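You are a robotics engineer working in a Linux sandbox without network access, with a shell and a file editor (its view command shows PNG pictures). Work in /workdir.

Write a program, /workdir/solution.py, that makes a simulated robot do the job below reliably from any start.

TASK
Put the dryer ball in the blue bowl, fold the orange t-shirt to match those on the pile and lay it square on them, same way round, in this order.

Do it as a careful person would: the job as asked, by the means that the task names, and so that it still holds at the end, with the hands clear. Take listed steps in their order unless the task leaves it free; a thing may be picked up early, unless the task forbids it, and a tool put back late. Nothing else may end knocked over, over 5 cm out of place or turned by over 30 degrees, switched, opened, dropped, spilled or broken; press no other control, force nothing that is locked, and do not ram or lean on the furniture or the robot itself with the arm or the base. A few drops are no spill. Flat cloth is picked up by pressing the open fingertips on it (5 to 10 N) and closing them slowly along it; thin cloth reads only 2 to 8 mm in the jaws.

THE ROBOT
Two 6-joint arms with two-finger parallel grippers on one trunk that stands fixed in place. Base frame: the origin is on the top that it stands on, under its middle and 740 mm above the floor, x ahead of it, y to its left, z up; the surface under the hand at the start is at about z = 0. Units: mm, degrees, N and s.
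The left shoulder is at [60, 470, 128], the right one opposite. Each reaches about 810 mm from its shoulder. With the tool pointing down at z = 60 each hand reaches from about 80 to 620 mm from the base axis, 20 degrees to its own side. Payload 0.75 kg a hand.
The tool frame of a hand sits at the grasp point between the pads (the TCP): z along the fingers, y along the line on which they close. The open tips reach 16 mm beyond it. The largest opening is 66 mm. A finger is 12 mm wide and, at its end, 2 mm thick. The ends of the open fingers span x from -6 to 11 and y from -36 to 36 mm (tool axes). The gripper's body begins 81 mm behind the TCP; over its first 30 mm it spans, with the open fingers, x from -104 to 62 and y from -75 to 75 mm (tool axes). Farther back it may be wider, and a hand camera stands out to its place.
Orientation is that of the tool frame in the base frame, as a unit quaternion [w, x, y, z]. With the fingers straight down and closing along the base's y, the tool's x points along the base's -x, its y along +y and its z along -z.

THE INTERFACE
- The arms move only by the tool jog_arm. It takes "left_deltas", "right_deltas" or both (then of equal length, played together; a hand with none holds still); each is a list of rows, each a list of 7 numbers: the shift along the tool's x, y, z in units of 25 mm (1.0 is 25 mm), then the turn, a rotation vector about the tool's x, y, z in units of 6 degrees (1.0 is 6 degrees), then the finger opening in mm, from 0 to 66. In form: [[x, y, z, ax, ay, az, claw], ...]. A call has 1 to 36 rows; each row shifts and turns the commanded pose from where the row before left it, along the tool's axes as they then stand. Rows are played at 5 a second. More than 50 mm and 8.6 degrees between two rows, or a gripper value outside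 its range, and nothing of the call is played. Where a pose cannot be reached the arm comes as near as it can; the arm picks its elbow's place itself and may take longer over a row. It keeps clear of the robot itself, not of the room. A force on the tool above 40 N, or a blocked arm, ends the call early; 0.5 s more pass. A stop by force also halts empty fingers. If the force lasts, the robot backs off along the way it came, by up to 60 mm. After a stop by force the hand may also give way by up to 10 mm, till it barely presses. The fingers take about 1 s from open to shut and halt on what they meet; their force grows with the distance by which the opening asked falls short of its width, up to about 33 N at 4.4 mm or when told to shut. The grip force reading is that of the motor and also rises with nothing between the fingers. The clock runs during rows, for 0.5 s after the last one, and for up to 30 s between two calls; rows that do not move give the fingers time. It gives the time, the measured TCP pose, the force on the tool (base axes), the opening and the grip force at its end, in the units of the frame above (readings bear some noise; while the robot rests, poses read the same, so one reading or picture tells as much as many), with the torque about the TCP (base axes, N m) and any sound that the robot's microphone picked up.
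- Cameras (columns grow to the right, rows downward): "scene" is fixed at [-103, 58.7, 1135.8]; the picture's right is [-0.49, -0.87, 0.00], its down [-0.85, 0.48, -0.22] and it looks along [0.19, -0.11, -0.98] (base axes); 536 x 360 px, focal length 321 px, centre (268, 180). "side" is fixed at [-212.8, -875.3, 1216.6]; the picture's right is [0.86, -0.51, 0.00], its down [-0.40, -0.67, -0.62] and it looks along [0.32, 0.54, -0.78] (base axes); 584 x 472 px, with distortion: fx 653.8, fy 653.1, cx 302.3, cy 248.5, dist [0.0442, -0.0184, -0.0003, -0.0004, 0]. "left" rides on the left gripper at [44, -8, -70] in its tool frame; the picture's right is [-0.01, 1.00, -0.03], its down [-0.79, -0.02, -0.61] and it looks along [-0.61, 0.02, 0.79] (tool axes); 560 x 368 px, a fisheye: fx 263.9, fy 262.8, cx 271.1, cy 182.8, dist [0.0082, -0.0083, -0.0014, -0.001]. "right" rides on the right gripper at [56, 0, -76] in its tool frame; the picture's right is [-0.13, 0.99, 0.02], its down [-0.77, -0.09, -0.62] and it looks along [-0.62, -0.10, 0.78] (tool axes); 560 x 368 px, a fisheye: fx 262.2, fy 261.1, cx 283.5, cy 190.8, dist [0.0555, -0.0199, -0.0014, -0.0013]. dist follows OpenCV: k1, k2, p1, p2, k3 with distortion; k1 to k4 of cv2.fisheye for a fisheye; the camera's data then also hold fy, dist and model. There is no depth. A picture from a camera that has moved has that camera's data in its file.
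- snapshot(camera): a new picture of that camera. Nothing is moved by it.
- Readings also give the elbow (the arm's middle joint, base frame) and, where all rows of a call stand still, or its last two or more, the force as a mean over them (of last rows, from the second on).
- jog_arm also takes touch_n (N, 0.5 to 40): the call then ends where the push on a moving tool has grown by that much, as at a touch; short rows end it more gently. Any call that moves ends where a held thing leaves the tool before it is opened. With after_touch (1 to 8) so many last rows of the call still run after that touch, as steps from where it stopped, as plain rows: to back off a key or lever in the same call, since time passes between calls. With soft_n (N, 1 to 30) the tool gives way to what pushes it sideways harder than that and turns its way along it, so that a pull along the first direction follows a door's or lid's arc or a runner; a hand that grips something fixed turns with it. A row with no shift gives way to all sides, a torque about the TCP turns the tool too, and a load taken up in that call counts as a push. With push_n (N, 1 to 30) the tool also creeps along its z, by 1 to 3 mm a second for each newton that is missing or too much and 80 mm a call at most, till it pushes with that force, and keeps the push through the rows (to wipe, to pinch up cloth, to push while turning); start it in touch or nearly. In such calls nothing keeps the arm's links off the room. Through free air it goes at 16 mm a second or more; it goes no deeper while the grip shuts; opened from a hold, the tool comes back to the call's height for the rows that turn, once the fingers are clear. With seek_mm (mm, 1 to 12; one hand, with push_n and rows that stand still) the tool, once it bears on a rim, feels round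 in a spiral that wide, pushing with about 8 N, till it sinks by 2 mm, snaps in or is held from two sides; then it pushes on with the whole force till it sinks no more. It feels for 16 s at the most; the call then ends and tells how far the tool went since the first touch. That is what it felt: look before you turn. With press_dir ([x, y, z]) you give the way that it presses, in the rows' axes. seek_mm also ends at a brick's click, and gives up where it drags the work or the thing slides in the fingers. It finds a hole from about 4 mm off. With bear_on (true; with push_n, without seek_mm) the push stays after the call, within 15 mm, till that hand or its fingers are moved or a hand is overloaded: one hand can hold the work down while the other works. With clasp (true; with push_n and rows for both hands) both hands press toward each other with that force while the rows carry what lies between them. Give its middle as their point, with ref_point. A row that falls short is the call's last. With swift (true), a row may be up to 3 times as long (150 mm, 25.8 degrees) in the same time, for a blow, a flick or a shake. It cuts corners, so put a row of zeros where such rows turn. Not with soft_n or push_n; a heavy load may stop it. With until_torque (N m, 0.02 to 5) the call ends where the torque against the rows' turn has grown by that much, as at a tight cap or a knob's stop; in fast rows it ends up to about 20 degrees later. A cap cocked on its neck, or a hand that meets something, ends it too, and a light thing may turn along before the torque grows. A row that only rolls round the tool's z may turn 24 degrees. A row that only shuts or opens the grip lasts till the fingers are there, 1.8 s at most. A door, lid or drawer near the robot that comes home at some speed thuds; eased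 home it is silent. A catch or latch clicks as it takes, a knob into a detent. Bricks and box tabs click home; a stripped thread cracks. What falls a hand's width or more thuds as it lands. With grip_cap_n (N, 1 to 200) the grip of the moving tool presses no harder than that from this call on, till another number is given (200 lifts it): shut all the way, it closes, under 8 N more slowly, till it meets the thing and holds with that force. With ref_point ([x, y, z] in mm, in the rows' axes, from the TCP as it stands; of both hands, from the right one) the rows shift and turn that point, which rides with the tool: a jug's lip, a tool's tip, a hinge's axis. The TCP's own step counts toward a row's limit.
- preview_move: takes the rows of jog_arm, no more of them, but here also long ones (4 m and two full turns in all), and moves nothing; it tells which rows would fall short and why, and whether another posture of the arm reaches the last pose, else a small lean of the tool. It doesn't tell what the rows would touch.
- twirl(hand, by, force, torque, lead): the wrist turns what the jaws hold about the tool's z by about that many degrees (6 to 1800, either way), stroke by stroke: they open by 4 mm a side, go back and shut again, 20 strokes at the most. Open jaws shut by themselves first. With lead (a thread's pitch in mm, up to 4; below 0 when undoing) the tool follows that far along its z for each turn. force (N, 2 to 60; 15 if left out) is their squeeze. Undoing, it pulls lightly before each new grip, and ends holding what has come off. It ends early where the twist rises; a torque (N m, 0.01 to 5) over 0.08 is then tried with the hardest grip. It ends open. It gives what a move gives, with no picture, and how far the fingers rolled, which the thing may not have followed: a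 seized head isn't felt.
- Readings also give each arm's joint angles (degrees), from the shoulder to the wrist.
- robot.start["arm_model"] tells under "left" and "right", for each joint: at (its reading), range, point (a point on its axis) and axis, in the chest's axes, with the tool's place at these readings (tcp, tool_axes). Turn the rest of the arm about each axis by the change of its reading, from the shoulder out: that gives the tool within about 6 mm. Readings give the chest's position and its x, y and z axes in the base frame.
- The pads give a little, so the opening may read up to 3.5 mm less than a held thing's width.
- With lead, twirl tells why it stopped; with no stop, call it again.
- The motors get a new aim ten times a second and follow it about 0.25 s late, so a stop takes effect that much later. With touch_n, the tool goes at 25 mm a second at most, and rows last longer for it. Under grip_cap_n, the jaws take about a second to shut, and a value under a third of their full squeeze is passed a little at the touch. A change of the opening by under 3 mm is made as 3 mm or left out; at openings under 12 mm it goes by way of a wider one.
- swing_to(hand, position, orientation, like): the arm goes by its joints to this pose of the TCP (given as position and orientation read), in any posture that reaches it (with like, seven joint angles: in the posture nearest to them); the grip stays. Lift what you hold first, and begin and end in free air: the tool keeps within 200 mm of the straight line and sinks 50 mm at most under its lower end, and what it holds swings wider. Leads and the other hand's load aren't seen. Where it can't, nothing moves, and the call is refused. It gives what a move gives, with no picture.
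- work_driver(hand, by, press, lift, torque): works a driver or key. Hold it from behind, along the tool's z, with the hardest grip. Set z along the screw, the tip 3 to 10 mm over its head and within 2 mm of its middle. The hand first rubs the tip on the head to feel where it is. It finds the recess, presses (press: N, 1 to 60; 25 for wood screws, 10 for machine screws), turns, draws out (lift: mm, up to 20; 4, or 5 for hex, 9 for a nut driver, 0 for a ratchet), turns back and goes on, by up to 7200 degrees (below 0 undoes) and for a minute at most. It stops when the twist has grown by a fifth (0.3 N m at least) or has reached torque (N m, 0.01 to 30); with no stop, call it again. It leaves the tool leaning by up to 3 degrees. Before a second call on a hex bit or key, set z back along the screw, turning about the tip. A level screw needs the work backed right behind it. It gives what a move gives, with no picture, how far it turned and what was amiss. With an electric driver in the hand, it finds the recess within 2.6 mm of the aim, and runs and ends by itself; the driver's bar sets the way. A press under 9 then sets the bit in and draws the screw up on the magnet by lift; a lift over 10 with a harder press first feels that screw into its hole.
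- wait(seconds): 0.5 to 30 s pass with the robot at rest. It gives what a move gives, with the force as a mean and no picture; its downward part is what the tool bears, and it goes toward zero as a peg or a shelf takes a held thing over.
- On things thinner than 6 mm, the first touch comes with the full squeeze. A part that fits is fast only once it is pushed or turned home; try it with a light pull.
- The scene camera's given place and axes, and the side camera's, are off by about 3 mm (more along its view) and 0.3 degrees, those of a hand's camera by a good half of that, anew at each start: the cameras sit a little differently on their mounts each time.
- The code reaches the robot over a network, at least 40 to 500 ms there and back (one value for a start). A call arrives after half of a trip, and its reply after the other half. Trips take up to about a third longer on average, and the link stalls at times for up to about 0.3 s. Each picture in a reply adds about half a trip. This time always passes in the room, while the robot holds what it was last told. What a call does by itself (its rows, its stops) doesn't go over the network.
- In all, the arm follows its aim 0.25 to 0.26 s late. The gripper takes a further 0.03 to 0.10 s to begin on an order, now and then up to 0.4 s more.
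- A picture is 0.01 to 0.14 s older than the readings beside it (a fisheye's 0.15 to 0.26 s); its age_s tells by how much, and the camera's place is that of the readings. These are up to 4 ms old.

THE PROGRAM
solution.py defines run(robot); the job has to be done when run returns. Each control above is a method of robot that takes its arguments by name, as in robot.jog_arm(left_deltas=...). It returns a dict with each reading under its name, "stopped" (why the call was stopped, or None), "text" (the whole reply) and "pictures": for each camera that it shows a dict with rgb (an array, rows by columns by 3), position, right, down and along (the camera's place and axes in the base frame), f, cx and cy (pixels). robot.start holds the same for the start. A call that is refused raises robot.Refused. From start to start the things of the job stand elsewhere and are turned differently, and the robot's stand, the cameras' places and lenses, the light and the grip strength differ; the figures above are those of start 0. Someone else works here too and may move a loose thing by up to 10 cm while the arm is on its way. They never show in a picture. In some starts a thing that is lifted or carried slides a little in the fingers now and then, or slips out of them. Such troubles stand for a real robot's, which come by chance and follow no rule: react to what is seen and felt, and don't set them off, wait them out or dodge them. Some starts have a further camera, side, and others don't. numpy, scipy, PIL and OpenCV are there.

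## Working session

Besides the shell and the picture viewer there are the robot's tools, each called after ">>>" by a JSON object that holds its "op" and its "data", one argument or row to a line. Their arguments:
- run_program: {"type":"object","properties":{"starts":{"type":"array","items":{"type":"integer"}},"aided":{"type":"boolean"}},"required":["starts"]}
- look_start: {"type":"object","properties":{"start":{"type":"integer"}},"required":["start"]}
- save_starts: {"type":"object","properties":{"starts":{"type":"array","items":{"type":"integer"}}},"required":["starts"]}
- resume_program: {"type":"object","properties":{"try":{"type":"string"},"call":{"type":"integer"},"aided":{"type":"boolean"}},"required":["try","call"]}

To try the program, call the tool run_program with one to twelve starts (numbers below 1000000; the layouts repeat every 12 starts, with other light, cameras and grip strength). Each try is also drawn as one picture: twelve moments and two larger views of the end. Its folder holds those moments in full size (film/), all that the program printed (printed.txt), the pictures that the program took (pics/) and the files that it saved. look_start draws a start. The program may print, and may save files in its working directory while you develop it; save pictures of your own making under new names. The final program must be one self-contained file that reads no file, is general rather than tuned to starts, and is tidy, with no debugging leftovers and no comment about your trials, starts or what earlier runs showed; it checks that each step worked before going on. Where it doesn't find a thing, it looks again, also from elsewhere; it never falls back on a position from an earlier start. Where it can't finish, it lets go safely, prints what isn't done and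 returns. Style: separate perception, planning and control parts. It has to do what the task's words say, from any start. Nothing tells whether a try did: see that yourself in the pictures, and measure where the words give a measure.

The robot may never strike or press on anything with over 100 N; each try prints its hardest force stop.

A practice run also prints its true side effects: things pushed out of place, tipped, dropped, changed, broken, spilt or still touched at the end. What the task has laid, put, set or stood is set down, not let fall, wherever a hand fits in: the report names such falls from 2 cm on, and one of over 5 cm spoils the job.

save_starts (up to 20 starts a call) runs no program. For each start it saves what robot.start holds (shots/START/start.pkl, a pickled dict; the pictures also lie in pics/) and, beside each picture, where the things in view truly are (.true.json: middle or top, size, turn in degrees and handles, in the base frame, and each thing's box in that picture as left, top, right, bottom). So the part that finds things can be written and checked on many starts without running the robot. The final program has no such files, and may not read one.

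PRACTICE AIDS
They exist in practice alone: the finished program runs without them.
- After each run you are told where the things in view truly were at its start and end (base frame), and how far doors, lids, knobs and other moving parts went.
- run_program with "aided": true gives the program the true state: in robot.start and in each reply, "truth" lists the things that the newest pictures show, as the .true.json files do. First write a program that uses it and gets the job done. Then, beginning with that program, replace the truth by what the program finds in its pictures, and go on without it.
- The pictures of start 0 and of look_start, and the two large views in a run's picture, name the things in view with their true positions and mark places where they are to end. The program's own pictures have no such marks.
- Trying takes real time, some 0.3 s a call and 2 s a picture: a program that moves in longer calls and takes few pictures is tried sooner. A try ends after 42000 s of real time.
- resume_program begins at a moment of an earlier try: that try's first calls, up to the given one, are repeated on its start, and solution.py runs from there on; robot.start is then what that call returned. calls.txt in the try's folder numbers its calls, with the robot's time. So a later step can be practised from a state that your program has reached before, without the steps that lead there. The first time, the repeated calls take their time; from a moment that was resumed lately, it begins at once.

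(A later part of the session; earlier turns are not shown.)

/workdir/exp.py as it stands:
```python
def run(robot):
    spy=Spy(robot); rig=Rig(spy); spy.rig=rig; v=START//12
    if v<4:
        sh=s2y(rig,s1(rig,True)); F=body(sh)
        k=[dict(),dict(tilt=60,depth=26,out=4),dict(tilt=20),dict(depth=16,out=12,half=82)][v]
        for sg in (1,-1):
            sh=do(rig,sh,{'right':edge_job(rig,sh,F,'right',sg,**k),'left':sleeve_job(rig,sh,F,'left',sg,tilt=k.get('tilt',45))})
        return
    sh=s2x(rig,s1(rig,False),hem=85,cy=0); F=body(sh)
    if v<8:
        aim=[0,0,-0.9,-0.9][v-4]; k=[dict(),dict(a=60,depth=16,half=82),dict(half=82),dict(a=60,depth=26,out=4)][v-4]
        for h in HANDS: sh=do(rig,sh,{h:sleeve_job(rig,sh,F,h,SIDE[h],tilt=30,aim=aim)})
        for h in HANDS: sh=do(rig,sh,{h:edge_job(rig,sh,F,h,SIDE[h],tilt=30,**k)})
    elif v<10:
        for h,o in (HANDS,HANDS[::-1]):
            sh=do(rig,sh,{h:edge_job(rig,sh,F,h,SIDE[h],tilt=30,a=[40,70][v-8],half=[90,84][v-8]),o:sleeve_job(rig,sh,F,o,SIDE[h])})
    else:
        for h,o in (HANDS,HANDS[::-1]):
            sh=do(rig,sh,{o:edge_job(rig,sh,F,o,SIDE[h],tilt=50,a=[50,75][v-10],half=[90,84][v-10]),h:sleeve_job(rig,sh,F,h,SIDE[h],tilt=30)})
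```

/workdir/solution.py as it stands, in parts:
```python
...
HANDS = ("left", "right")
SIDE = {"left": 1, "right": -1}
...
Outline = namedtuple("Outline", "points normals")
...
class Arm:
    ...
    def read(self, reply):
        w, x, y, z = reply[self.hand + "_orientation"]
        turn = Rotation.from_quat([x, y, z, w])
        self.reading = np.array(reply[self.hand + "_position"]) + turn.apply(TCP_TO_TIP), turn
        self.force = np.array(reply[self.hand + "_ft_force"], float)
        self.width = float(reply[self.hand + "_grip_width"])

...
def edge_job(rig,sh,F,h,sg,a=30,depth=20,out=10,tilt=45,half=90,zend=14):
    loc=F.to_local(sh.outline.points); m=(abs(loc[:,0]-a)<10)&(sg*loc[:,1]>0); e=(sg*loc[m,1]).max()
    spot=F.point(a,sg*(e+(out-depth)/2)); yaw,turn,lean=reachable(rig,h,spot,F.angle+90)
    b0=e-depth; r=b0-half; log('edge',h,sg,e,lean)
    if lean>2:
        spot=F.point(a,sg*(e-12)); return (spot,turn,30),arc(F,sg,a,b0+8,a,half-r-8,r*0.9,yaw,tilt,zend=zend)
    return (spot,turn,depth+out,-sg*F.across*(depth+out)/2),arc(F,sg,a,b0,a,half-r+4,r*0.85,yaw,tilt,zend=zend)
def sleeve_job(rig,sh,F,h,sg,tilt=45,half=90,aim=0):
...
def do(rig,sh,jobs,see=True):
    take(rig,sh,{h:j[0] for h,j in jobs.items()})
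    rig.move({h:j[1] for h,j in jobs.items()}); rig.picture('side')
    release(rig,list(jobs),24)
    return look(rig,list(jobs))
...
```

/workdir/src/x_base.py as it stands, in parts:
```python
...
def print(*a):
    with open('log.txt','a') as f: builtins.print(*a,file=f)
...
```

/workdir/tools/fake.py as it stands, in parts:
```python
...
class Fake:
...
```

View /workdir/v/a.png

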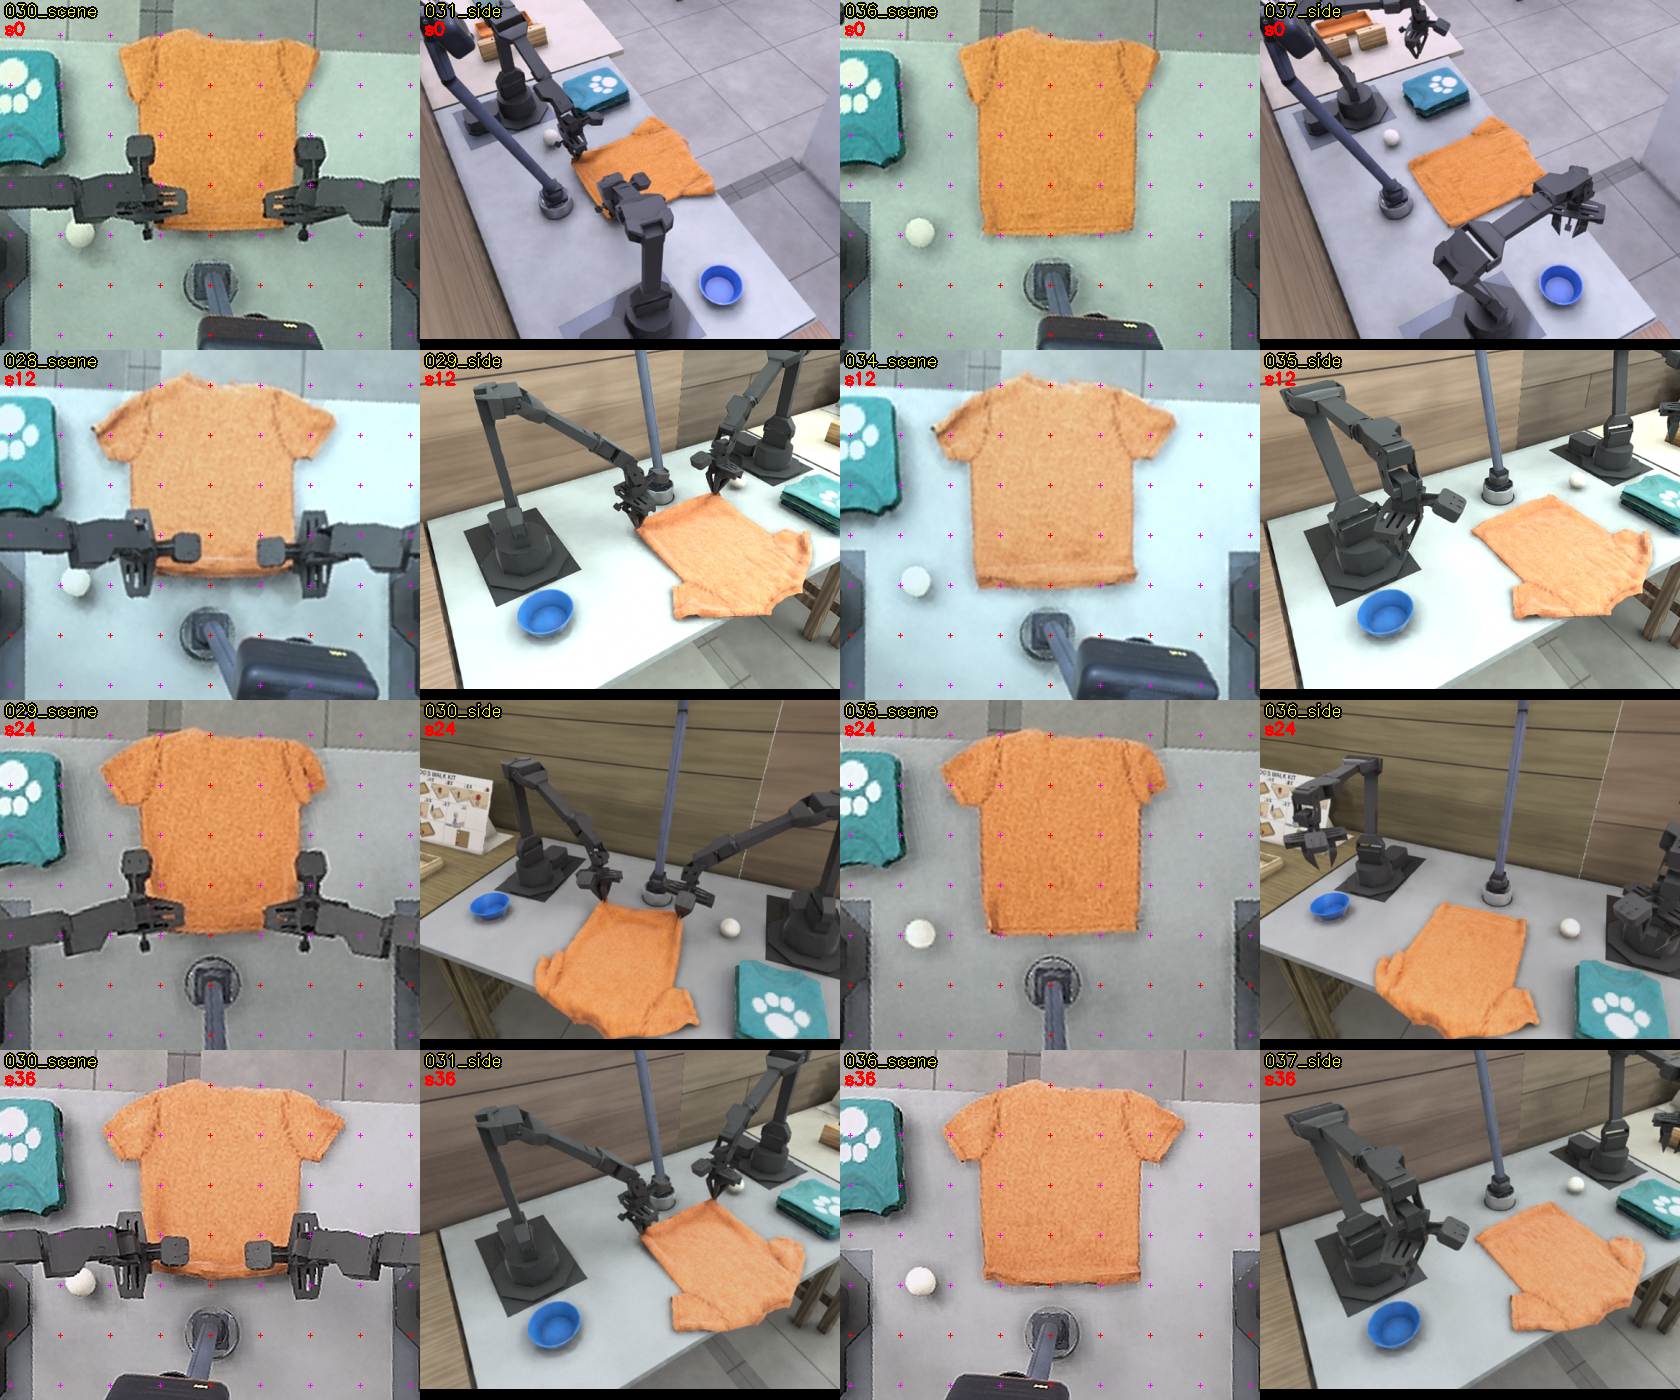

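```bash
cd /workdir && python - <<'E'
s=open('exp.py').read()
a=s.index("        for h,o in (HANDS,HANDS[::-1]):\n            sh=do(rig,sh,{h:edge_job(rig,sh,F,h,SIDE[h],tilt=30,a=[40,70]")
b=s.index("    else:\n        for h,o")
s=s[:a]+"""        for h in HANDS:
            sh=do(rig,sh,{h:edge_job(rig,sh,F,h,SIDE[h],tilt=45,a=[190,120][v-8],half=84)})
            sh=do(rig,sh,{h:sleeve_job(rig,sh,F,h,SIDE[h],tilt=30)})
"""+s[b:]
open('exp.py','w').write(s)
E
./mk; mkdir -p /tmp/t; cd /tmp/t; cat > t.py <<'E'
import sys; sys.path.insert(0,'/workdir/tools')
from fake import *
import solution as S, traceback, os
for v in (0,4,8,10):
    S.START=12*v
    if os.path.exists('log.txt'): os.remove('log.txt')
    sc=['/workdir/runs/005_start36/pics/013_scene.png','/workdir/runs/005_start36/pics/036_scene.png']
    if v==0:
        # rotate the flat shirt for option Y
        O=S.Shirt
        class Sh(O):
            n=0
            def __init__(s,p):
                O.__init__(s,p); Sh.n+=1
                if Sh.n==1: R2=-np.eye(2); c=np.array([520,0])
                else: R2=np.array([[0,1],[-1,0.]]); c=np.array([262,-280])
                s.outline=S.Outline(s.outline.points@R2+c,s.outline.normals@R2)
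        S.Shirt=Sh
    try: S.run(Fake(0,sc)); print(v,'ok')
    except Exception as e: print(v,'fail'); traceback.print_exc(limit=-3)
    if v==0: S.Shirt=O
    if v in(0,10): print(open('log.txt').read()[-3500:])
E
python t.py
```

```text
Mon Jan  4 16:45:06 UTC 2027
0 fail
[1 4s/0] s1/take l[225 -12 60] e[0 0 0] F[0 0 0] w50.0 L0 | r[ 368 -183 60] e[0 0 0] F[0 0 0] w50.0 L0
   !! ['']
[2 5s/0] take/press l[225 -12 -6] e[0 0 0] F[0 0 9] w50.0 L0 | r[ 368 -183 -4] e[0 0 0] F[0 0 9] w50.0 L0
   !! ['']
[3 7s/0] s1/take l[226 -14 1] e[0 0 0] F[0 0 9] w3.0 L0 | r[ 369 -182 1] e[0 0 0] F[0 0 9] w3.0 L0
   !! ['']
[4 9s/0] run/s1 l[260 30 150] e[0 0 0] F[0 0 0] w3.0 L0 | r[ 340 -210 150] e[0 0 0] F[0 0 0] w3.0 L0
   !! ['']
[5 14s/0] s1/carry l[140 195 15] e[0 0 0] F[0 0 0] w3.0 L20 | r[ 140 -235 15] e[0 0 0] F[0 0 0] w3.0 L20
   !! ['']
[6 15s/0] s1/release l[140 195 15] e[0 0 0] F[0 0 0] w40.0 L20 | r[ 140 -235 15] e[0 0 0] F[0 0 0] w40.0 L20
   !! ['']
[7 18s/0] s1/look l[300 400 200] e[0 0 0] F[0 0 0] w40.0 L0 | r[ 300 -440 200] e[0 0 0] F[0 0 0] w40.0 L0
   !! ['']

4 fail
8 fail
10 fail
[1 4s/0] s1/take l[225 -12 60] e[0 0 0] F[0 0 0] w50.0 L0 | r[ 368 -183 60] e[0 0 0] F[0 0 0] w50.0 L0
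   !! ['']
[2 5s/0] take/press l[225 -12 -6] e[0 0 0] F[0 0 9] w50.0 L0 | r[ 368 -183 -4] e[0 0 0] F[0 0 9] w50.0 L0
   !! ['']
[3 7s/0] s1/take l[226 -14 1] e[0 0 0] F[0 0 9] w3.0 L0 | r[ 369 -182 1] e[0 0 0] F[0 0 9] w3.0 L0
   !! ['']
[4 9s/0] run/s1 l[260 30 150] e[0 0 0] F[0 0 0] w3.0 L0 | r[ 340 -210 150] e[0 0 0] F[0 0 0] w3.0 L0
   !! ['']
[5 14s/0] s1/carry l[380 195 15] e[0 0 0] F[0 0 9] w3.0 L20 | r[ 380 -235 15] e[0 0 0] F[0 0 0] w3.0 L20
   !! ['']
[6 15s/0] s1/release l[380 195 15] e[0 0 0] F[0 0 9] w40.0 L20 | r[ 380 -235 15] e[0 0 0] F[0 0 0] w40.0 L20
   !! ['']
[7 18s/0] s1/look l[300 400 200] e[0 0 0] F[0 0 0] w40.0 L0 | r[ 300 -440 200] e[0 0 0] F[0 0 0] w40.0 L0
   !! ['']
Traceback (most recent call last):
  File "/workdir/solution.py", line 494, in call
    r=getattr(s.r,name)(**k); s.n+=1
  File "/workdir/tools/fake.py", line 24, in snapshot
    if camera=='scene' and s.scenes: p=load(s.scenes.pop(0) if len(s.scenes)>1 else s.scenes[0])
                                       ~~~~^^^^^^^^^^^^^^^^^^^^^^^^^^^^^^^^^^^^^^^^^^^^^^^^^^^^^
  File "/workdir/tools/cam.py", line 31, in load
    p=json.load(open(f[:-4]+'.json')); p['rgb']=cv2.imread(f)[...,::-1].copy()
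                ~~~~^^^^^^^^^^^^^^^^
FileNotFoundError: [Errno 2] No such file or directory: '/workdir/runs/005_start36/pics/013_scene.json'
Traceback (most recent call last):
  File "/workdir/solution.py", line 494, in call
    r=getattr(s.r,name)(**k); s.n+=1
  File "/workdir/tools/fake.py", line 24, in snapshot
    if camera=='scene' and s.scenes: p=load(s.scenes.pop(0) if len(s.scenes)>1 else s.scenes[0])
                                       ~~~~^^^^^^^^^^^^^^^^^^^^^^^^^^^^^^^^^^^^^^^^^^^^^^^^^^^^^
  File "/workdir/tools/cam.py", line 31, in load
    p=json.load(open(f[:-4]+'.json')); p['rgb']=cv2.imread(f)[...,::-1].copy()
                ~~~~^^^^^^^^^^^^^^^^
FileNotFoundError: [Errno 2] No such file or directory: '/workdir/runs/005_start36/pics/013_scene.json'
Traceback (most recent call last):
  File "/workdir/solution.py", line 494, in call
    r=getattr(s.r,name)(**k); s.n+=1
  File "/workdir/tools/fake.py", line 24, in snapshot
    if camera=='scene' and s.scenes: p=load(s.scenes.pop(0) if len(s.scenes)>1 else s.scenes[0])
                                       ~~~~^^^^^^^^^^^^^^^^^^^^^^^^^^^^^^^^^^^^^^^^^^^^^^^^^^^^^
  File "/workdir/tools/cam.py", line 31, in load
    p=json.load(open(f[:-4]+'.json')); p['rgb']=cv2.imread(f)[...,::-1].copy()
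                ~~~~^^^^^^^^^^^^^^^^
FileNotFoundError: [Errno 2] No such file or directory: '/workdir/runs/005_start36/pics/013_scene.json'
Traceback (most recent call last):
  File "/workdir/solution.py", line 494, in call
    r=getattr(s.r,name)(**k); s.n+=1
  File "/workdir/tools/fake.py", line 24, in snapshot
    if camera=='scene' and s.scenes: p=load(s.scenes.pop(0) if len(s.scenes)>1 else s.scenes[0])
                                       ~~~~^^^^^^^^^^^^^^^^^^^^^^^^^^^^^^^^^^^^^^^^^^^^^^^^^^^^^
  File "/workdir/tools/cam.py", line 31, in load
    p=json.load(open(f[:-4]+'.json')); p['rgb']=cv2.imread(f)[...,::-1].copy()
                ~~~~^^^^^^^^^^^^^^^^
FileNotFoundError: [Errno 2] No such file or directory: '/workdir/runs/005_start36/pics/013_scene.json'
```

```bash
cd /tmp/t; ls /workdir/runs/005_start36/pics/*scene.png; sed -i "s#^    sc=\[.*#    import glob; g=sorted(glob.glob('/workdir/runs/005_start36/pics/*scene.png')); sc=[g[1],g[-1]]#; s#if v in(0,10): print(open('log.txt').read()\[-3500:\])#if v in(0,10): print(''.join(l for l in open('log.txt') if '!!' not in l)[-2500:])#" t.py; python t.py; cat /workdir/exp.py
```

```text
/workdir/runs/005_start36/pics/000_scene.png
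/workdir/runs/005_start36/pics/014_scene.png
/workdir/runs/005_start36/pics/027_scene.png
/workdir/runs/005_start36/pics/030_scene.png
/workdir/runs/005_start36/pics/036_scene.png
0 ok
 0] F[0 0 9] w3.0 L0
[15 28s/0] s2y/carry l[262 127 460] e[0 0 0] F[0 0 0] w3.0 L30 | r[ 262 -147 460] e[0 0 0] F[0 0 0] w3.0 L27
[16 29s/0] s2y/carry l[331 179 460] e[0 0 0] F[0 0 0] w3.0 L30 | r[193 -59 460] e[0 0 0] F[0 0 0] w3.0 L35
[17 30s/0] s2y/carry l[381 199 460] e[0 0 0] F[0 0 0] w3.0 L32 | r[143 61 460] e[0 0 0] F[0 0 0] w3.0 L51
[18 36s/0] s2y/carry l[ 400 -160 12] e[0 0 0] F[0 0 9] w3.0 L36 | r[ 125 -160 12] e[0 0 0] F[0 0 9] w3.0 L1
[19 37s/0] s2y/release l[ 400 -160 12] e[0 0 0] F[0 0 9] w30.0 L36 | r[ 125 -160 12] e[0 0 0] F[0 0 9] w30.0 L1
[20 42s/0] s2y/look l[300 400 200] e[0 0 0] F[0 0 0] w30.0 L0 | r[ 300 -440 200] e[0 0 0] F[0 0 0] w30.0 L1
body [ 284.6 -178.8] 91.0 315.248971706654 0.9140474028176401
edge right 1 157.07348155640787 0
sleeve left 1 306.9687461726816 232.00230151373754 0
[23 44s/0] do/take l[ 61 124 35] e[0 0 0] F[0 0 0] w36.0 L0 | r[ 132 -151 35] e[0 0 0] F[0 0 0] w30.0 L1
   cal right None moved [0. 0. 0.] [ 0.  -0.4 -0.3  0.   0.1  0. ] [0. 0. 4.]
   cal left None moved [0. 0. 0.] [ 0.  -0.  -0.2 -0.   0.1  0. ] [0.  0.  9.3]
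[26 46s/0] take/press l[ 61 124 -2] e[0 0 0] F[0 0 9] w36.0 L0 | r[ 132 -151 -2] e[0 0 0] F[0 0 9] w30.0 L1
[27 48s/0] do/take l[ 77 126 0] e[0 0 0] F[0 0 9] w3.0 L0 | r[ 147 -153 0] e[0 0 0] F[0 0 9] w3.0 L1
[28 52s/0] run/do l[293 128 18] e[0 0 0] F[0 0 9] w3.0 L45 | r[ 237 -150 14] e[0 0 0] F[0 0 9] w3.0 L45
[30 52s/0] do/release l[293 128 18] e[0 0 0] F[0 0 9] w24.0 L45 | r[ 237 -150 14] e[0 0 0] F[0 0 9] w24.0 L45
[31 56s/0] do/look l[300 400 200] e[0 0 0] F[0 0 0] w24.0 L0 | r[ 300 -440 200] e[0 0 0] F[0 0 0] w24.0 L0
edge right -1 158.62994236092092 0
sleeve left -1 312.50267953992636 251.5392490392988 0
[34 58s/0] do/take l[517 138 35] e[0 0 0] F[0 0 0] w36.0 L0 | r[ 438 -146 35] e[0 0 0] F[0 0 0] w30.0 L0
   cal right None moved [0. 0. 0.] [ 0.  -0.1 -0.2  0.   0.2 -0. ] [0.  0.  7.1]
   cal left None moved [0. 0. 0.] [ 0.   0.2 -0.1 -0.   0.1  0. ] [ 0.  0. 13.]
[37 60s/1] take/press l[517 138 -9] e[0 0 0] F[0 0 9] w36.0 L0 | r[ 438 -146 -6] e[0 0 0] F[0 0 9] w30.0 L0
[38 62s/1] do/take l[505 134 -4] e[0 0 0] F[0 0 9] w3.0 L0 | r[ 425 -144 -3] e[0 0 0] F[0 0 9] w3.0 L0
[39 66s/1] run/do l[246 133 18] e[0 0 0] F[0 0 9] w3.0 L45 | r[ 330 -148 14] e[0 0 0] F[0 0 9] w3.0 L45
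[41 67s/1] do/release l[246 133 18] e[0 0 0] F[0 0 9] w24.0 L45 | r[ 330 -148 14] e[0 0 0] F[0 0 9] w24.0 L45
[42 70s/1] do/look l[300 400 200] e[0 0 0] F[0 0 0] w24.0 L1 | r[ 300 -440 200] e[0 0 0] F[0 0 0] w24.0 L1

4 ok
8 ok
10 ok
.] [ 0.  -0.2 -0.2  0.  -0.   0. ] [0.  0.  4.7]
   cal right None moved [0. 0. 0.] [ 0.  -0.1 -0.1  0.  -0.   0. ] [0.  0.  3.4]
[13 22s/0] take/press l[172 110 -3] e[0 0 0] F[0 0 9] w34.0 L0 | r[ 144 -160 -1] e[0 0 0] F[0 0 9] w34.0 L0
[14 24s/0] take_hem/take l[171 112 0] e[0 0 0] F[0 0 9] w3.0 L0 | r[ 144 -161 0] e[0 0 0] F[0 0 9] w3.0 L0
[15 32s/0] s2x/carry l[105 137 10] e[0 0 0] F[0 0 9] w3.0 L10 | r[ 105 -137 10] e[0 0 0] F[0 0 9] w3.0 L10
[16 33s/0] s2x/release l[105 137 10] e[0 0 0] F[0 0 9] w30.0 L10 | r[ 105 -137 10] e[0 0 0] F[0 0 9] w30.0 L10
[17 36s/0] s2x/look l[300 400 200] e[0 0 0] F[0 0 0] w30.0 L0 | r[ 300 -440 200] e[0 0 0] F[0 0 0] w30.0 L0
body [101.2 -22.6] 1.0 315.24897170665395 0.9140474028176401
edge right 1 154.98397896969337 8
sleeve left 1 306.9687461726816 232.00230151373765 0
[20 40s/0] do/take l[404 201 35] e[0 0 0] F[0 0 0] w36.0 L0 | r[149 121 35] e[0 0 0] F[0 0 0] w30.0 L8
   cal right None moved [0. 0. 0.] [ 0.   0.  -0.1  0.   0.   0. ] [0. 0. 6.]
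   cal left None moved [0. 0. 0.] [ 0.   0.  -0.1 -0.   0.1  0. ] [0.  0.  9.2]
[23 41s/0] take/press l[404 201 -4] e[0 0 0] F[0 0 9] w36.0 L0 | r[149 121 -10] e[0 0 0] F[0 0 9] w30.0 L8
[24 43s/0] do/take l[405 184 -2] e[0 0 0] F[0 0 9] w3.0 L0 | r[151 139 -3] e[0 0 0] F[0 0 9] w3.0 L8
[25 47s/0] run/do l[408 -31 18] e[0 0 0] F[0 0 9] w3.0 L18 | r[151 16 14] e[0 0 0] F[0 0 0] w3.0 L51
[27 48s/0] do/release l[408 -31 18] e[0 0 0] F[0 0 9] w24.0 L18 | r[151 16 13] e[0 0 0] F[0 0 0] w24.0 L51
[28 52s/0] do/look l[300 400 200] e[0 0 0] F[0 0 0] w24.0 L0 | r[ 300 -440 199] e[0 0 0] F[0 0 0] w24.0 L5
edge left -1 157.45164995764438 20
sleeve right -1 312.5026795399264 251.5392490392987 0
[31 56s/0] do/take l[ 154 -167 35] e[0 0 0] F[0 0 0] w30.0 L20 | r[ 418 -255 33] e[0 0 0] F[0 0 0] w36.0 L5
   cal left None moved [0. 0. 0.] [ 0.   0.  -0.1  0.  -0.   0. ] [ 0.   0.  10.8]
   cal right None moved [0. 0. 0.] [ 0.  -0.9 -0.8  0.  -3.   0. ] [ 0.   0.  -1.3]
[34 57s/0] take/press l[ 154 -167 -12] e[0 0 0] F[0 0 9] w30.0 L20 | r[ 418 -255 -5] e[0 0 0] F[0 0 9] w36.0 L5
[35 59s/0] do/take l[ 158 -193 -4] e[0 0 0] F[0 0 9] w3.0 L20 | r[ 409 -244 -3] e[0 0 0] F[0 0 9] w3.0 L5
[36 63s/1] run/do l[151 -57 12] e[0 0 0] F[0 0 0] w3.0 L53 | r[413 17 18] e[0 0 0] F[0 0 9] w3.0 L18
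[38 64s/1] do/release l[150 -58 11] e[0 0 0] F[0 0 0] w24.0 L53 | r[413 17 17] e[0 0 0] F[0 0 9] w24.0 L18
[39 68s/1] do/look l[300 400 197] e[0 0 0] F[0 0 0] w24.0 L7 | r[ 300 -440 200] e[0 0 0] F[0 0 0] w24.0 L2

def run(robot):
    spy=Spy(robot); rig=Rig(spy); spy.rig=rig; v=START//12
    if v<4:
        sh=s2y(rig,s1(rig,True)); F=body(sh)
        k=[dict(),dict(tilt=60,depth=26,out=4),dict(tilt=20),dict(depth=16,out=12,half=82)][v]
        for sg in (1,-1):
            sh=do(rig,sh,{'right':edge_job(rig,sh,F,'right',sg,**k),'left':sleeve_job(rig,sh,F,'left',sg,tilt=k.get('tilt',45))})
        return
    sh=s2x(rig,s1(rig,False),hem=85,cy=0); F=body(sh)
    if v<8:
        aim=[0,0,-0.9,-0.9][v-4]; k=[dict(),dict(a=60,depth=16,half=82),dict(half=82),dict(a=60,depth=26,out=4)][v-4]
        for h in HANDS: sh=do(rig,sh,{h:sleeve_job(rig,sh,F,h,SIDE[h],tilt=30,aim=aim)})
        for h in HANDS: sh=do(rig,sh,{h:edge_job(rig,sh,F,h,SIDE[h],tilt=30,**k)})
    elif v<10:
        for h in HANDS:
            sh=do(rig,sh,{h:edge_job(rig,sh,F,h,SIDE[h],tilt=45,a=[190,120][v-8],half=84)})
            sh=do(rig,sh,{h:sleeve_job(rig,sh,F,h,SIDE[h],tilt=30)})
    else:
        for h,o in (HANDS,HANDS[::-1]):
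            sh=do(rig,sh,{o:edge_job(rig,sh,F,o,SIDE[h],tilt=50,a=[50,75][v-10],half=[90,84][v-10]),h:sleeve_job(rig,sh,F,h,SIDE[h],tilt=30)})
```

>>> {"op": "run_program", "data": {
  "starts": [0,12,24,36,48,60,72,84,96,108,120,132],
  "aided": true
}}

```text
start 0: the program ran to its end; ended at 96 s after 49 calls; force stops 0; side effects: none; picture: runs/009_start0/film.png
truly, at the start (base frame, mm): dryer ball middle [100.0, 258.0, 27.0], turned 71.0 degrees; blue bowl top [272.0, -494.0, 3.0], turned 97.0 degrees; orange t-shirt middle [270.0, -110.0, 20.0], its own corners (two of the hem, then the upper outer ends) [[311.0, -109.0, 2.0], [319.0, -85.0, 1.0], [238.0, -19.0, 1.0], [392.0, -172.0, 1.0]], the middle of its top edge [281.0, -158.0, 1.0], 28% lying open; enamel bowl middle [272.0, -494.0, 19.0], turned 97.0 degrees; folded t-shirt middle [336.0, 383.0, 51.0], turned 91.0 degrees; folded t-shirt middle [328.0, 375.0, 30.0], turned 92.0 degrees; folded t-shirt middle [334.0, 384.0, 10.0], turned 89.0 degrees
truly, at the end (base frame, mm): dryer ball middle [100.0, 258.0, 27.0], turned 71.0 degrees; blue bowl top [272.0, -494.0, 3.0], turned 97.0 degrees; orange t-shirt middle [267.0, 40.0, 8.0], its own corners (two of the hem, then the upper outer ends) [[232.0, -184.0, 11.0], [312.0, -174.0, 10.0], [263.0, 128.0, 22.0], [266.0, 134.0, 15.0]], the middle of its top edge [270.0, 231.0, 1.0], 53% lying open; folded t-shirt middle [336.0, 383.0, 51.0], turned 91.0 degrees; folded t-shirt middle [328.0, 375.0, 30.0], turned 92.0 degrees; enamel bowl middle [272.0, -494.0, 19.0], turned 97.0 degrees; folded t-shirt middle [334.0, 384.0, 10.0], turned 89.0 degrees

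start 12: the program ran to its end; ended at 92 s after 47 calls; force stops 0; side effects: none; picture: runs/009_start12/film.png
truly, at the start (base frame, mm): dryer ball middle [100.0, 258.0, 27.0], turned 71.0 degrees; blue bowl top [272.0, -494.0, 3.0], turned 97.0 degrees; orange t-shirt middle [270.0, -110.0, 20.0], its own corners (two of the hem, then the upper outer ends) [[311.0, -109.0, 2.0], [319.0, -85.0, 1.0], [238.0, -19.0, 1.0], [392.0, -172.0, 1.0]], the middle of its top edge [281.0, -158.0, 1.0], 28% lying open; enamel bowl middle [272.0, -494.0, 19.0], turned 97.0 degrees; folded t-shirt middle [336.0, 383.0, 51.0], turned 91.0 degrees; folded t-shirt middle [328.0, 375.0, 30.0], turned 92.0 degrees; folded t-shirt middle [334.0, 384.0, 10.0], turned 89.0 degrees
truly, at the end (base frame, mm): dryer ball middle [100.0, 258.0, 27.0], turned 71.0 degrees; blue bowl top [272.0, -494.0, 3.0], turned 97.0 degrees; orange t-shirt middle [263.0, 29.0, 8.0], its own corners (two of the hem, then the upper outer ends) [[216.0, -192.0, 17.0], [294.0, -186.0, 15.0], [234.0, 120.0, 27.0], [315.0, 139.0, 15.0]], the middle of its top edge [259.0, 226.0, 1.0], 54% lying open; folded t-shirt middle [336.0, 383.0, 51.0], turned 91.0 degrees; folded t-shirt middle [328.0, 375.0, 30.0], turned 92.0 degrees; enamel bowl middle [272.0, -494.0, 19.0], turned 97.0 degrees; folded t-shirt middle [334.0, 384.0, 10.0], turned 89.0 degrees

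start 24: the program ran to its end; ended at 95 s after 49 calls; force stops 0; side effects: none; picture: runs/009_start24/film.png
truly, at the start (base frame, mm): dryer ball middle [100.0, 258.0, 27.0], turned 71.0 degrees; blue bowl top [272.0, -494.0, 3.0], turned 97.0 degrees; orange t-shirt middle [270.0, -110.0, 20.0], its own corners (two of the hem, then the upper outer ends) [[311.0, -109.0, 2.0], [319.0, -85.0, 1.0], [238.0, -19.0, 1.0], [392.0, -172.0, 1.0]], the middle of its top edge [281.0, -158.0, 1.0], 28% lying open; enamel bowl middle [272.0, -494.0, 19.0], turned 97.0 degrees; folded t-shirt middle [336.0, 383.0, 51.0], turned 91.0 degrees; folded t-shirt middle [328.0, 375.0, 30.0], turned 92.0 degrees; folded t-shirt middle [334.0, 384.0, 10.0], turned 89.0 degrees
truly, at the end (base frame, mm): dryer ball middle [100.0, 258.0, 27.0], turned 71.0 degrees; blue bowl top [272.0, -494.0, 3.0], turned 97.0 degrees; orange t-shirt middle [256.0, 45.0, 7.0], its own corners (two of the hem, then the upper outer ends) [[223.0, -176.0, 20.0], [323.0, -165.0, 33.0], [234.0, 134.0, 17.0], [278.0, 169.0, 19.0]], the middle of its top edge [250.0, 233.0, 1.0], 53% lying open; folded t-shirt middle [336.0, 383.0, 51.0], turned 91.0 degrees; folded t-shirt middle [328.0, 375.0, 30.0], turned 92.0 degrees; enamel bowl middle [272.0, -494.0, 19.0], turned 97.0 degrees; folded t-shirt middle [334.0, 384.0, 10.0], turned 89.0 degrees

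start 36: the program ran to its end; ended at 90 s after 47 calls; force stops 0; side effects: none; picture: runs/009_start36/film.png
truly, at the start (base frame, mm): dryer ball middle [100.0, 258.0, 27.0], turned 71.0 degrees; blue bowl top [272.0, -494.0, 3.0], turned 97.0 degrees; orange t-shirt middle [270.0, -110.0, 20.0], its own corners (two of the hem, then the upper outer ends) [[311.0, -109.0, 2.0], [319.0, -85.0, 1.0], [238.0, -19.0, 1.0], [392.0, -172.0, 1.0]], the middle of its top edge [281.0, -158.0, 1.0], 28% lying open; enamel bowl middle [272.0, -494.0, 19.0], turned 97.0 degrees; folded t-shirt middle [336.0, 383.0, 51.0], turned 91.0 degrees; folded t-shirt middle [328.0, 375.0, 30.0], turned 92.0 degrees; folded t-shirt middle [334.0, 384.0, 10.0], turned 89.0 degrees
truly, at the end (base frame, mm): dryer ball middle [100.0, 258.0, 27.0], turned 71.0 degrees; blue bowl top [272.0, -494.0, 3.0], turned 97.0 degrees; orange t-shirt middle [265.0, 47.0, 8.0], its own corners (two of the hem, then the upper outer ends) [[230.0, -177.0, 23.0], [290.0, -172.0, 11.0], [287.0, 132.0, 26.0], [293.0, 176.0, 13.0]], the middle of its top edge [256.0, 238.0, 1.0], 50% lying open; folded t-shirt middle [336.0, 383.0, 51.0], turned 91.0 degrees; folded t-shirt middle [328.0, 375.0, 30.0], turned 92.0 degrees; folded t-shirt middle [334.0, 384.0, 10.0], turned 89.0 degrees; enamel bowl middle [272.0, -494.0, 19.0], turned 97.0 degrees

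start 48: the program ran to its end; ended at 110 s after 67 calls; force stops 0; side effects: none; picture: runs/009_start48/film.png
truly, at the start (base frame, mm): dryer ball middle [100.0, 258.0, 27.0], turned 71.0 degrees; blue bowl top [272.0, -494.0, 3.0], turned 97.0 degrees; orange t-shirt middle [270.0, -110.0, 20.0], its own corners (two of the hem, then the upper outer ends) [[311.0, -109.0, 2.0], [319.0, -85.0, 1.0], [238.0, -19.0, 1.0], [392.0, -172.0, 1.0]], the middle of its top edge [281.0, -158.0, 1.0], 28% lying open; enamel bowl middle [272.0, -494.0, 19.0], turned 97.0 degrees; folded t-shirt middle [336.0, 383.0, 51.0], turned 91.0 degrees; folded t-shirt middle [328.0, 375.0, 30.0], turned 92.0 degrees; folded t-shirt middle [334.0, 384.0, 10.0], turned 89.0 degrees
truly, at the end (base frame, mm): dryer ball middle [100.0, 258.0, 27.0], turned 71.0 degrees; blue bowl top [272.0, -494.0, 3.0], turned 97.0 degrees; orange t-shirt middle [299.0, -2.0, 8.0], its own corners (two of the hem, then the upper outer ends) [[82.0, -77.0, 8.0], [106.0, 130.0, 3.0], [403.0, -54.0, 14.0], [390.0, 49.0, 29.0]], the middle of its top edge [493.0, 16.0, -1.0], 54% lying open; folded t-shirt middle [336.0, 383.0, 51.0], turned 91.0 degrees; folded t-shirt middle [328.0, 375.0, 30.0], turned 92.0 degrees; folded t-shirt middle [334.0, 384.0, 10.0], turned 89.0 degrees; enamel bowl middle [272.0, -494.0, 19.0], turned 97.0 degrees

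start 60: the program ran to its end; ended at 113 s after 66 calls; force stops 0; side effects: none; picture: runs/009_start60/film.png
truly, at the start (base frame, mm): dryer ball middle [100.0, 258.0, 27.0], turned 71.0 degrees; blue bowl top [272.0, -494.0, 3.0], turned 97.0 degrees; orange t-shirt middle [270.0, -110.0, 20.0], its own corners (two of the hem, then the upper outer ends) [[311.0, -109.0, 2.0], [319.0, -85.0, 1.0], [238.0, -19.0, 1.0], [392.0, -172.0, 1.0]], the middle of its top edge [281.0, -158.0, 1.0], 28% lying open; enamel bowl middle [272.0, -494.0, 19.0], turned 97.0 degrees; folded t-shirt middle [336.0, 383.0, 51.0], turned 91.0 degrees; folded t-shirt middle [328.0, 375.0, 30.0], turned 92.0 degrees; folded t-shirt middle [334.0, 384.0, 10.0], turned 89.0 degrees
truly, at the end (base frame, mm): dryer ball middle [100.0, 258.0, 27.0], turned 71.0 degrees; blue bowl top [272.0, -494.0, 3.0], turned 97.0 degrees; orange t-shirt middle [306.0, -5.0, 8.0], its own corners (two of the hem, then the upper outer ends) [[126.0, -148.0, 4.0], [110.0, 28.0, 15.0], [413.0, -7.0, 11.0], [401.0, 57.0, 21.0]], the middle of its top edge [496.0, 1.0, -8.0], 52% lying open; folded t-shirt middle [336.0, 383.0, 51.0], turned 91.0 degrees; folded t-shirt middle [328.0, 375.0, 30.0], turned 92.0 degrees; folded t-shirt middle [334.0, 384.0, 10.0], turned 89.0 degrees; enamel bowl middle [272.0, -494.0, 19.0], turned 97.0 degrees

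start 72: the program ran to its end; ended at 114 s after 67 calls; force stops 0; side effects: none; picture: runs/009_start72/film.png
truly, at the start (base frame, mm): dryer ball middle [100.0, 258.0, 27.0], turned 71.0 degrees; blue bowl top [272.0, -494.0, 3.0], turned 97.0 degrees; orange t-shirt middle [270.0, -110.0, 20.0], its own corners (two of the hem, then the upper outer ends) [[311.0, -109.0, 2.0], [319.0, -85.0, 1.0], [238.0, -19.0, 1.0], [392.0, -172.0, 1.0]], the middle of its top edge [281.0, -158.0, 1.0], 28% lying open; enamel bowl middle [272.0, -494.0, 19.0], turned 97.0 degrees; folded t-shirt middle [336.0, 383.0, 51.0], turned 91.0 degrees; folded t-shirt middle [328.0, 375.0, 30.0], turned 92.0 degrees; folded t-shirt middle [334.0, 384.0, 10.0], turned 89.0 degrees
truly, at the end (base frame, mm): dryer ball middle [100.0, 258.0, 27.0], turned 71.0 degrees; blue bowl top [272.0, -494.0, 3.0], turned 97.0 degrees; orange t-shirt middle [304.0, 14.0, 8.0], its own corners (two of the hem, then the upper outer ends) [[126.0, -31.0, 16.0], [105.0, 41.0, 11.0], [402.0, 153.0, 1.0], [397.0, -126.0, 7.0]], the middle of its top edge [498.0, 21.0, -3.0], 63% lying open; folded t-shirt middle [336.0, 383.0, 51.0], turned 91.0 degrees; folded t-shirt middle [328.0, 375.0, 30.0], turned 92.0 degrees; folded t-shirt middle [334.0, 384.0, 10.0], turned 89.0 degrees; enamel bowl middle [272.0, -494.0, 19.0], turned 97.0 degrees

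start 84: the program ran to its end; ended at 106 s after 66 calls; force stops 0; side effects: none; picture: runs/009_start84/film.png
truly, at the start (base frame, mm): dryer ball middle [100.0, 258.0, 27.0], turned 71.0 degrees; blue bowl top [272.0, -494.0, 3.0], turned 97.0 degrees; orange t-shirt middle [270.0, -110.0, 20.0], its own corners (two of the hem, then the upper outer ends) [[311.0, -109.0, 2.0], [319.0, -85.0, 1.0], [238.0, -19.0, 1.0], [392.0, -172.0, 1.0]], the middle of its top edge [281.0, -158.0, 1.0], 28% lying open; enamel bowl middle [272.0, -494.0, 19.0], turned 97.0 degrees; folded t-shirt middle [336.0, 383.0, 51.0], turned 91.0 degrees; folded t-shirt middle [328.0, 375.0, 30.0], turned 92.0 degrees; folded t-shirt middle [334.0, 384.0, 10.0], turned 89.0 degrees
truly, at the end (base frame, mm): dryer ball middle [100.0, 258.0, 27.0], turned 71.0 degrees; blue bowl top [272.0, -494.0, 3.0], turned 97.0 degrees; orange t-shirt middle [302.0, 14.0, 7.0], its own corners (two of the hem, then the upper outer ends) [[132.0, -79.0, 20.0], [127.0, 60.0, 18.0], [397.0, 175.0, 4.0], [389.0, -143.0, 1.0]], the middle of its top edge [496.0, 10.0, 0.0], 63% lying open; folded t-shirt middle [336.0, 383.0, 51.0], turned 91.0 degrees; folded t-shirt middle [328.0, 375.0, 30.0], turned 92.0 degrees; folded t-shirt middle [334.0, 384.0, 10.0], turned 89.0 degrees; enamel bowl middle [272.0, -494.0, 19.0], turned 97.0 degrees

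start 96: the program ran to its end; ended at 114 s after 64 calls; force stops 0; side effects: none; picture: runs/009_start96/film.png
truly, at the start (base frame, mm): dryer ball middle [100.0, 258.0, 27.0], turned 71.0 degrees; blue bowl top [272.0, -494.0, 3.0], turned 97.0 degrees; orange t-shirt middle [270.0, -110.0, 20.0], its own corners (two of the hem, then the upper outer ends) [[311.0, -109.0, 2.0], [319.0, -85.0, 1.0], [238.0, -19.0, 1.0], [392.0, -172.0, 1.0]], the middle of its top edge [281.0, -158.0, 1.0], 28% lying open; enamel bowl middle [272.0, -494.0, 19.0], turned 97.0 degrees; folded t-shirt middle [336.0, 383.0, 51.0], turned 91.0 degrees; folded t-shirt middle [328.0, 375.0, 30.0], turned 92.0 degrees; folded t-shirt middle [334.0, 384.0, 10.0], turned 89.0 degrees
truly, at the end (base frame, mm): dryer ball middle [100.0, 258.0, 27.0], turned 71.0 degrees; blue bowl top [272.0, -494.0, 3.0], turned 97.0 degrees; orange t-shirt middle [300.0, 5.0, 8.0], its own corners (two of the hem, then the upper outer ends) [[137.0, -132.0, 2.0], [132.0, 144.0, 8.0], [361.0, 121.0, 5.0], [376.0, -115.0, 2.0]], the middle of its top edge [496.0, 8.0, -3.0], 61% lying open; folded t-shirt middle [336.0, 383.0, 51.0], turned 91.0 degrees; folded t-shirt middle [328.0, 375.0, 30.0], turned 92.0 degrees; folded t-shirt middle [334.0, 384.0, 10.0], turned 89.0 degrees; enamel bowl middle [272.0, -494.0, 19.0], turned 97.0 degrees

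start 108: the program ran to its end; ended at 112 s after 66 calls; force stops 0; side effects: none; picture: runs/009_start108/film.png
truly, at the start (base frame, mm): dryer ball middle [100.0, 258.0, 27.0], turned 71.0 degrees; blue bowl top [272.0, -494.0, 3.0], turned 97.0 degrees; orange t-shirt middle [270.0, -110.0, 20.0], its own corners (two of the hem, then the upper outer ends) [[311.0, -108.0, 2.0], [319.0, -85.0, 1.0], [238.0, -19.0, 1.0], [392.0, -172.0, 1.0]], the middle of its top edge [281.0, -158.0, 1.0], 28% lying open; enamel bowl middle [272.0, -494.0, 19.0], turned 97.0 degrees; folded t-shirt middle [336.0, 383.0, 51.0], turned 91.0 degrees; folded t-shirt middle [328.0, 375.0, 30.0], turned 92.0 degrees; folded t-shirt middle [334.0, 384.0, 10.0], turned 89.0 degrees
truly, at the end (base frame, mm): dryer ball middle [100.0, 258.0, 27.0], turned 71.0 degrees; blue bowl top [272.0, -494.0, 3.0], turned 97.0 degrees; orange t-shirt middle [296.0, 11.0, 10.0], its own corners (two of the hem, then the upper outer ends) [[144.0, -102.0, 1.0], [145.0, 123.0, 9.0], [351.0, 46.0, 20.0], [366.0, 3.0, 29.0]], the middle of its top edge [493.0, 8.0, 0.0], 54% lying open; folded t-shirt middle [336.0, 383.0, 51.0], turned 91.0 degrees; folded t-shirt middle [328.0, 375.0, 30.0], turned 92.0 degrees; folded t-shirt middle [334.0, 384.0, 10.0], turned 89.0 degrees; enamel bowl middle [272.0, -494.0, 19.0], turned 97.0 degrees

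start 120: the program ran to its end; ended at 94 s after 44 calls; force stops 0; side effects: none; picture: runs/009_start120/film.png
truly, at the start (base frame, mm): dryer ball middle [100.0, 258.0, 27.0], turned 71.0 degrees; blue bowl top [272.0, -494.0, 3.0], turned 97.0 degrees; orange t-shirt middle [270.0, -110.0, 20.0], its own corners (two of the hem, then the upper outer ends) [[311.0, -108.0, 2.0], [319.0, -85.0, 1.0], [238.0, -19.0, 1.0], [392.0, -172.0, 1.0]], the middle of its top edge [281.0, -158.0, 1.0], 28% lying open; folded t-shirt middle [336.0, 383.0, 51.0], turned 91.0 degrees; folded t-shirt middle [328.0, 375.0, 30.0], turned 92.0 degrees; folded t-shirt middle [334.0, 384.0, 10.0], turned 89.0 degrees; enamel bowl middle [272.0, -494.0, 19.0], turned 97.0 degrees; side brush middle [265.0, 832.0, 41.0], turned 88.0 degrees
truly, at the end (base frame, mm): dryer ball middle [100.0, 258.0, 27.0], turned 71.0 degrees; blue bowl top [272.0, -494.0, 3.0], turned 97.0 degrees; orange t-shirt middle [306.0, 8.0, 9.0], its own corners (two of the hem, then the upper outer ends) [[100.0, -27.0, 43.0], [87.0, 51.0, 28.0], [435.0, 34.0, 21.0], [441.0, -27.0, 21.0]], the middle of its top edge [495.0, 5.0, -5.0], 47% lying open; folded t-shirt middle [336.0, 383.0, 51.0], turned 91.0 degrees; folded t-shirt middle [328.0, 375.0, 30.0], turned 92.0 degrees; enamel bowl middle [272.0, -494.0, 19.0], turned 97.0 degrees; folded t-shirt middle [334.0, 384.0, 10.0], turned 89.0 degrees

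start 132: the program ran to its end; ended at 87 s after 44 calls; force stops 0; side effects: none; picture: runs/009_start132/film.png
truly, at the start (base frame, mm): dryer ball middle [100.0, 258.0, 27.0], turned 71.0 degrees; blue bowl top [272.0, -494.0, 3.0], turned 97.0 degrees; orange t-shirt middle [270.0, -110.0, 20.0], its own corners (two of the hem, then the upper outer ends) [[311.0, -109.0, 2.0], [319.0, -85.0, 1.0], [238.0, -19.0, 1.0], [392.0, -172.0, 1.0]], the middle of its top edge [281.0, -158.0, 1.0], 28% lying open; folded t-shirt middle [336.0, 383.0, 51.0], turned 91.0 degrees; folded t-shirt middle [328.0, 375.0, 30.0], turned 92.0 degrees; folded t-shirt middle [334.0, 384.0, 10.0], turned 89.0 degrees; enamel bowl middle [272.0, -494.0, 19.0], turned 97.0 degrees; side brush middle [265.0, 832.0, 41.0], turned 88.0 degrees
truly, at the end (base frame, mm): dryer ball middle [100.0, 258.0, 27.0], turned 71.0 degrees; blue bowl top [272.0, -494.0, 3.0], turned 97.0 degrees; orange t-shirt middle [297.0, 0.0, 9.0], its own corners (two of the hem, then the upper outer ends) [[132.0, -87.0, 10.0], [103.0, 31.0, 31.0], [422.0, 50.0, 15.0], [422.0, -17.0, 14.0]], the middle of its top edge [484.0, 3.0, 1.0], 42% lying open; folded t-shirt middle [336.0, 383.0, 51.0], turned 91.0 degrees; folded t-shirt middle [328.0, 375.0, 30.0], turned 92.0 degrees; enamel bowl middle [272.0, -494.0, 19.0], turned 97.0 degrees; folded t-shirt middle [334.0, 384.0, 10.0], turned 89.0 degrees
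```

```bash
cd /workdir/tools && python mm.py 9 scene,side -2: 420
```

```text
(no output)
```

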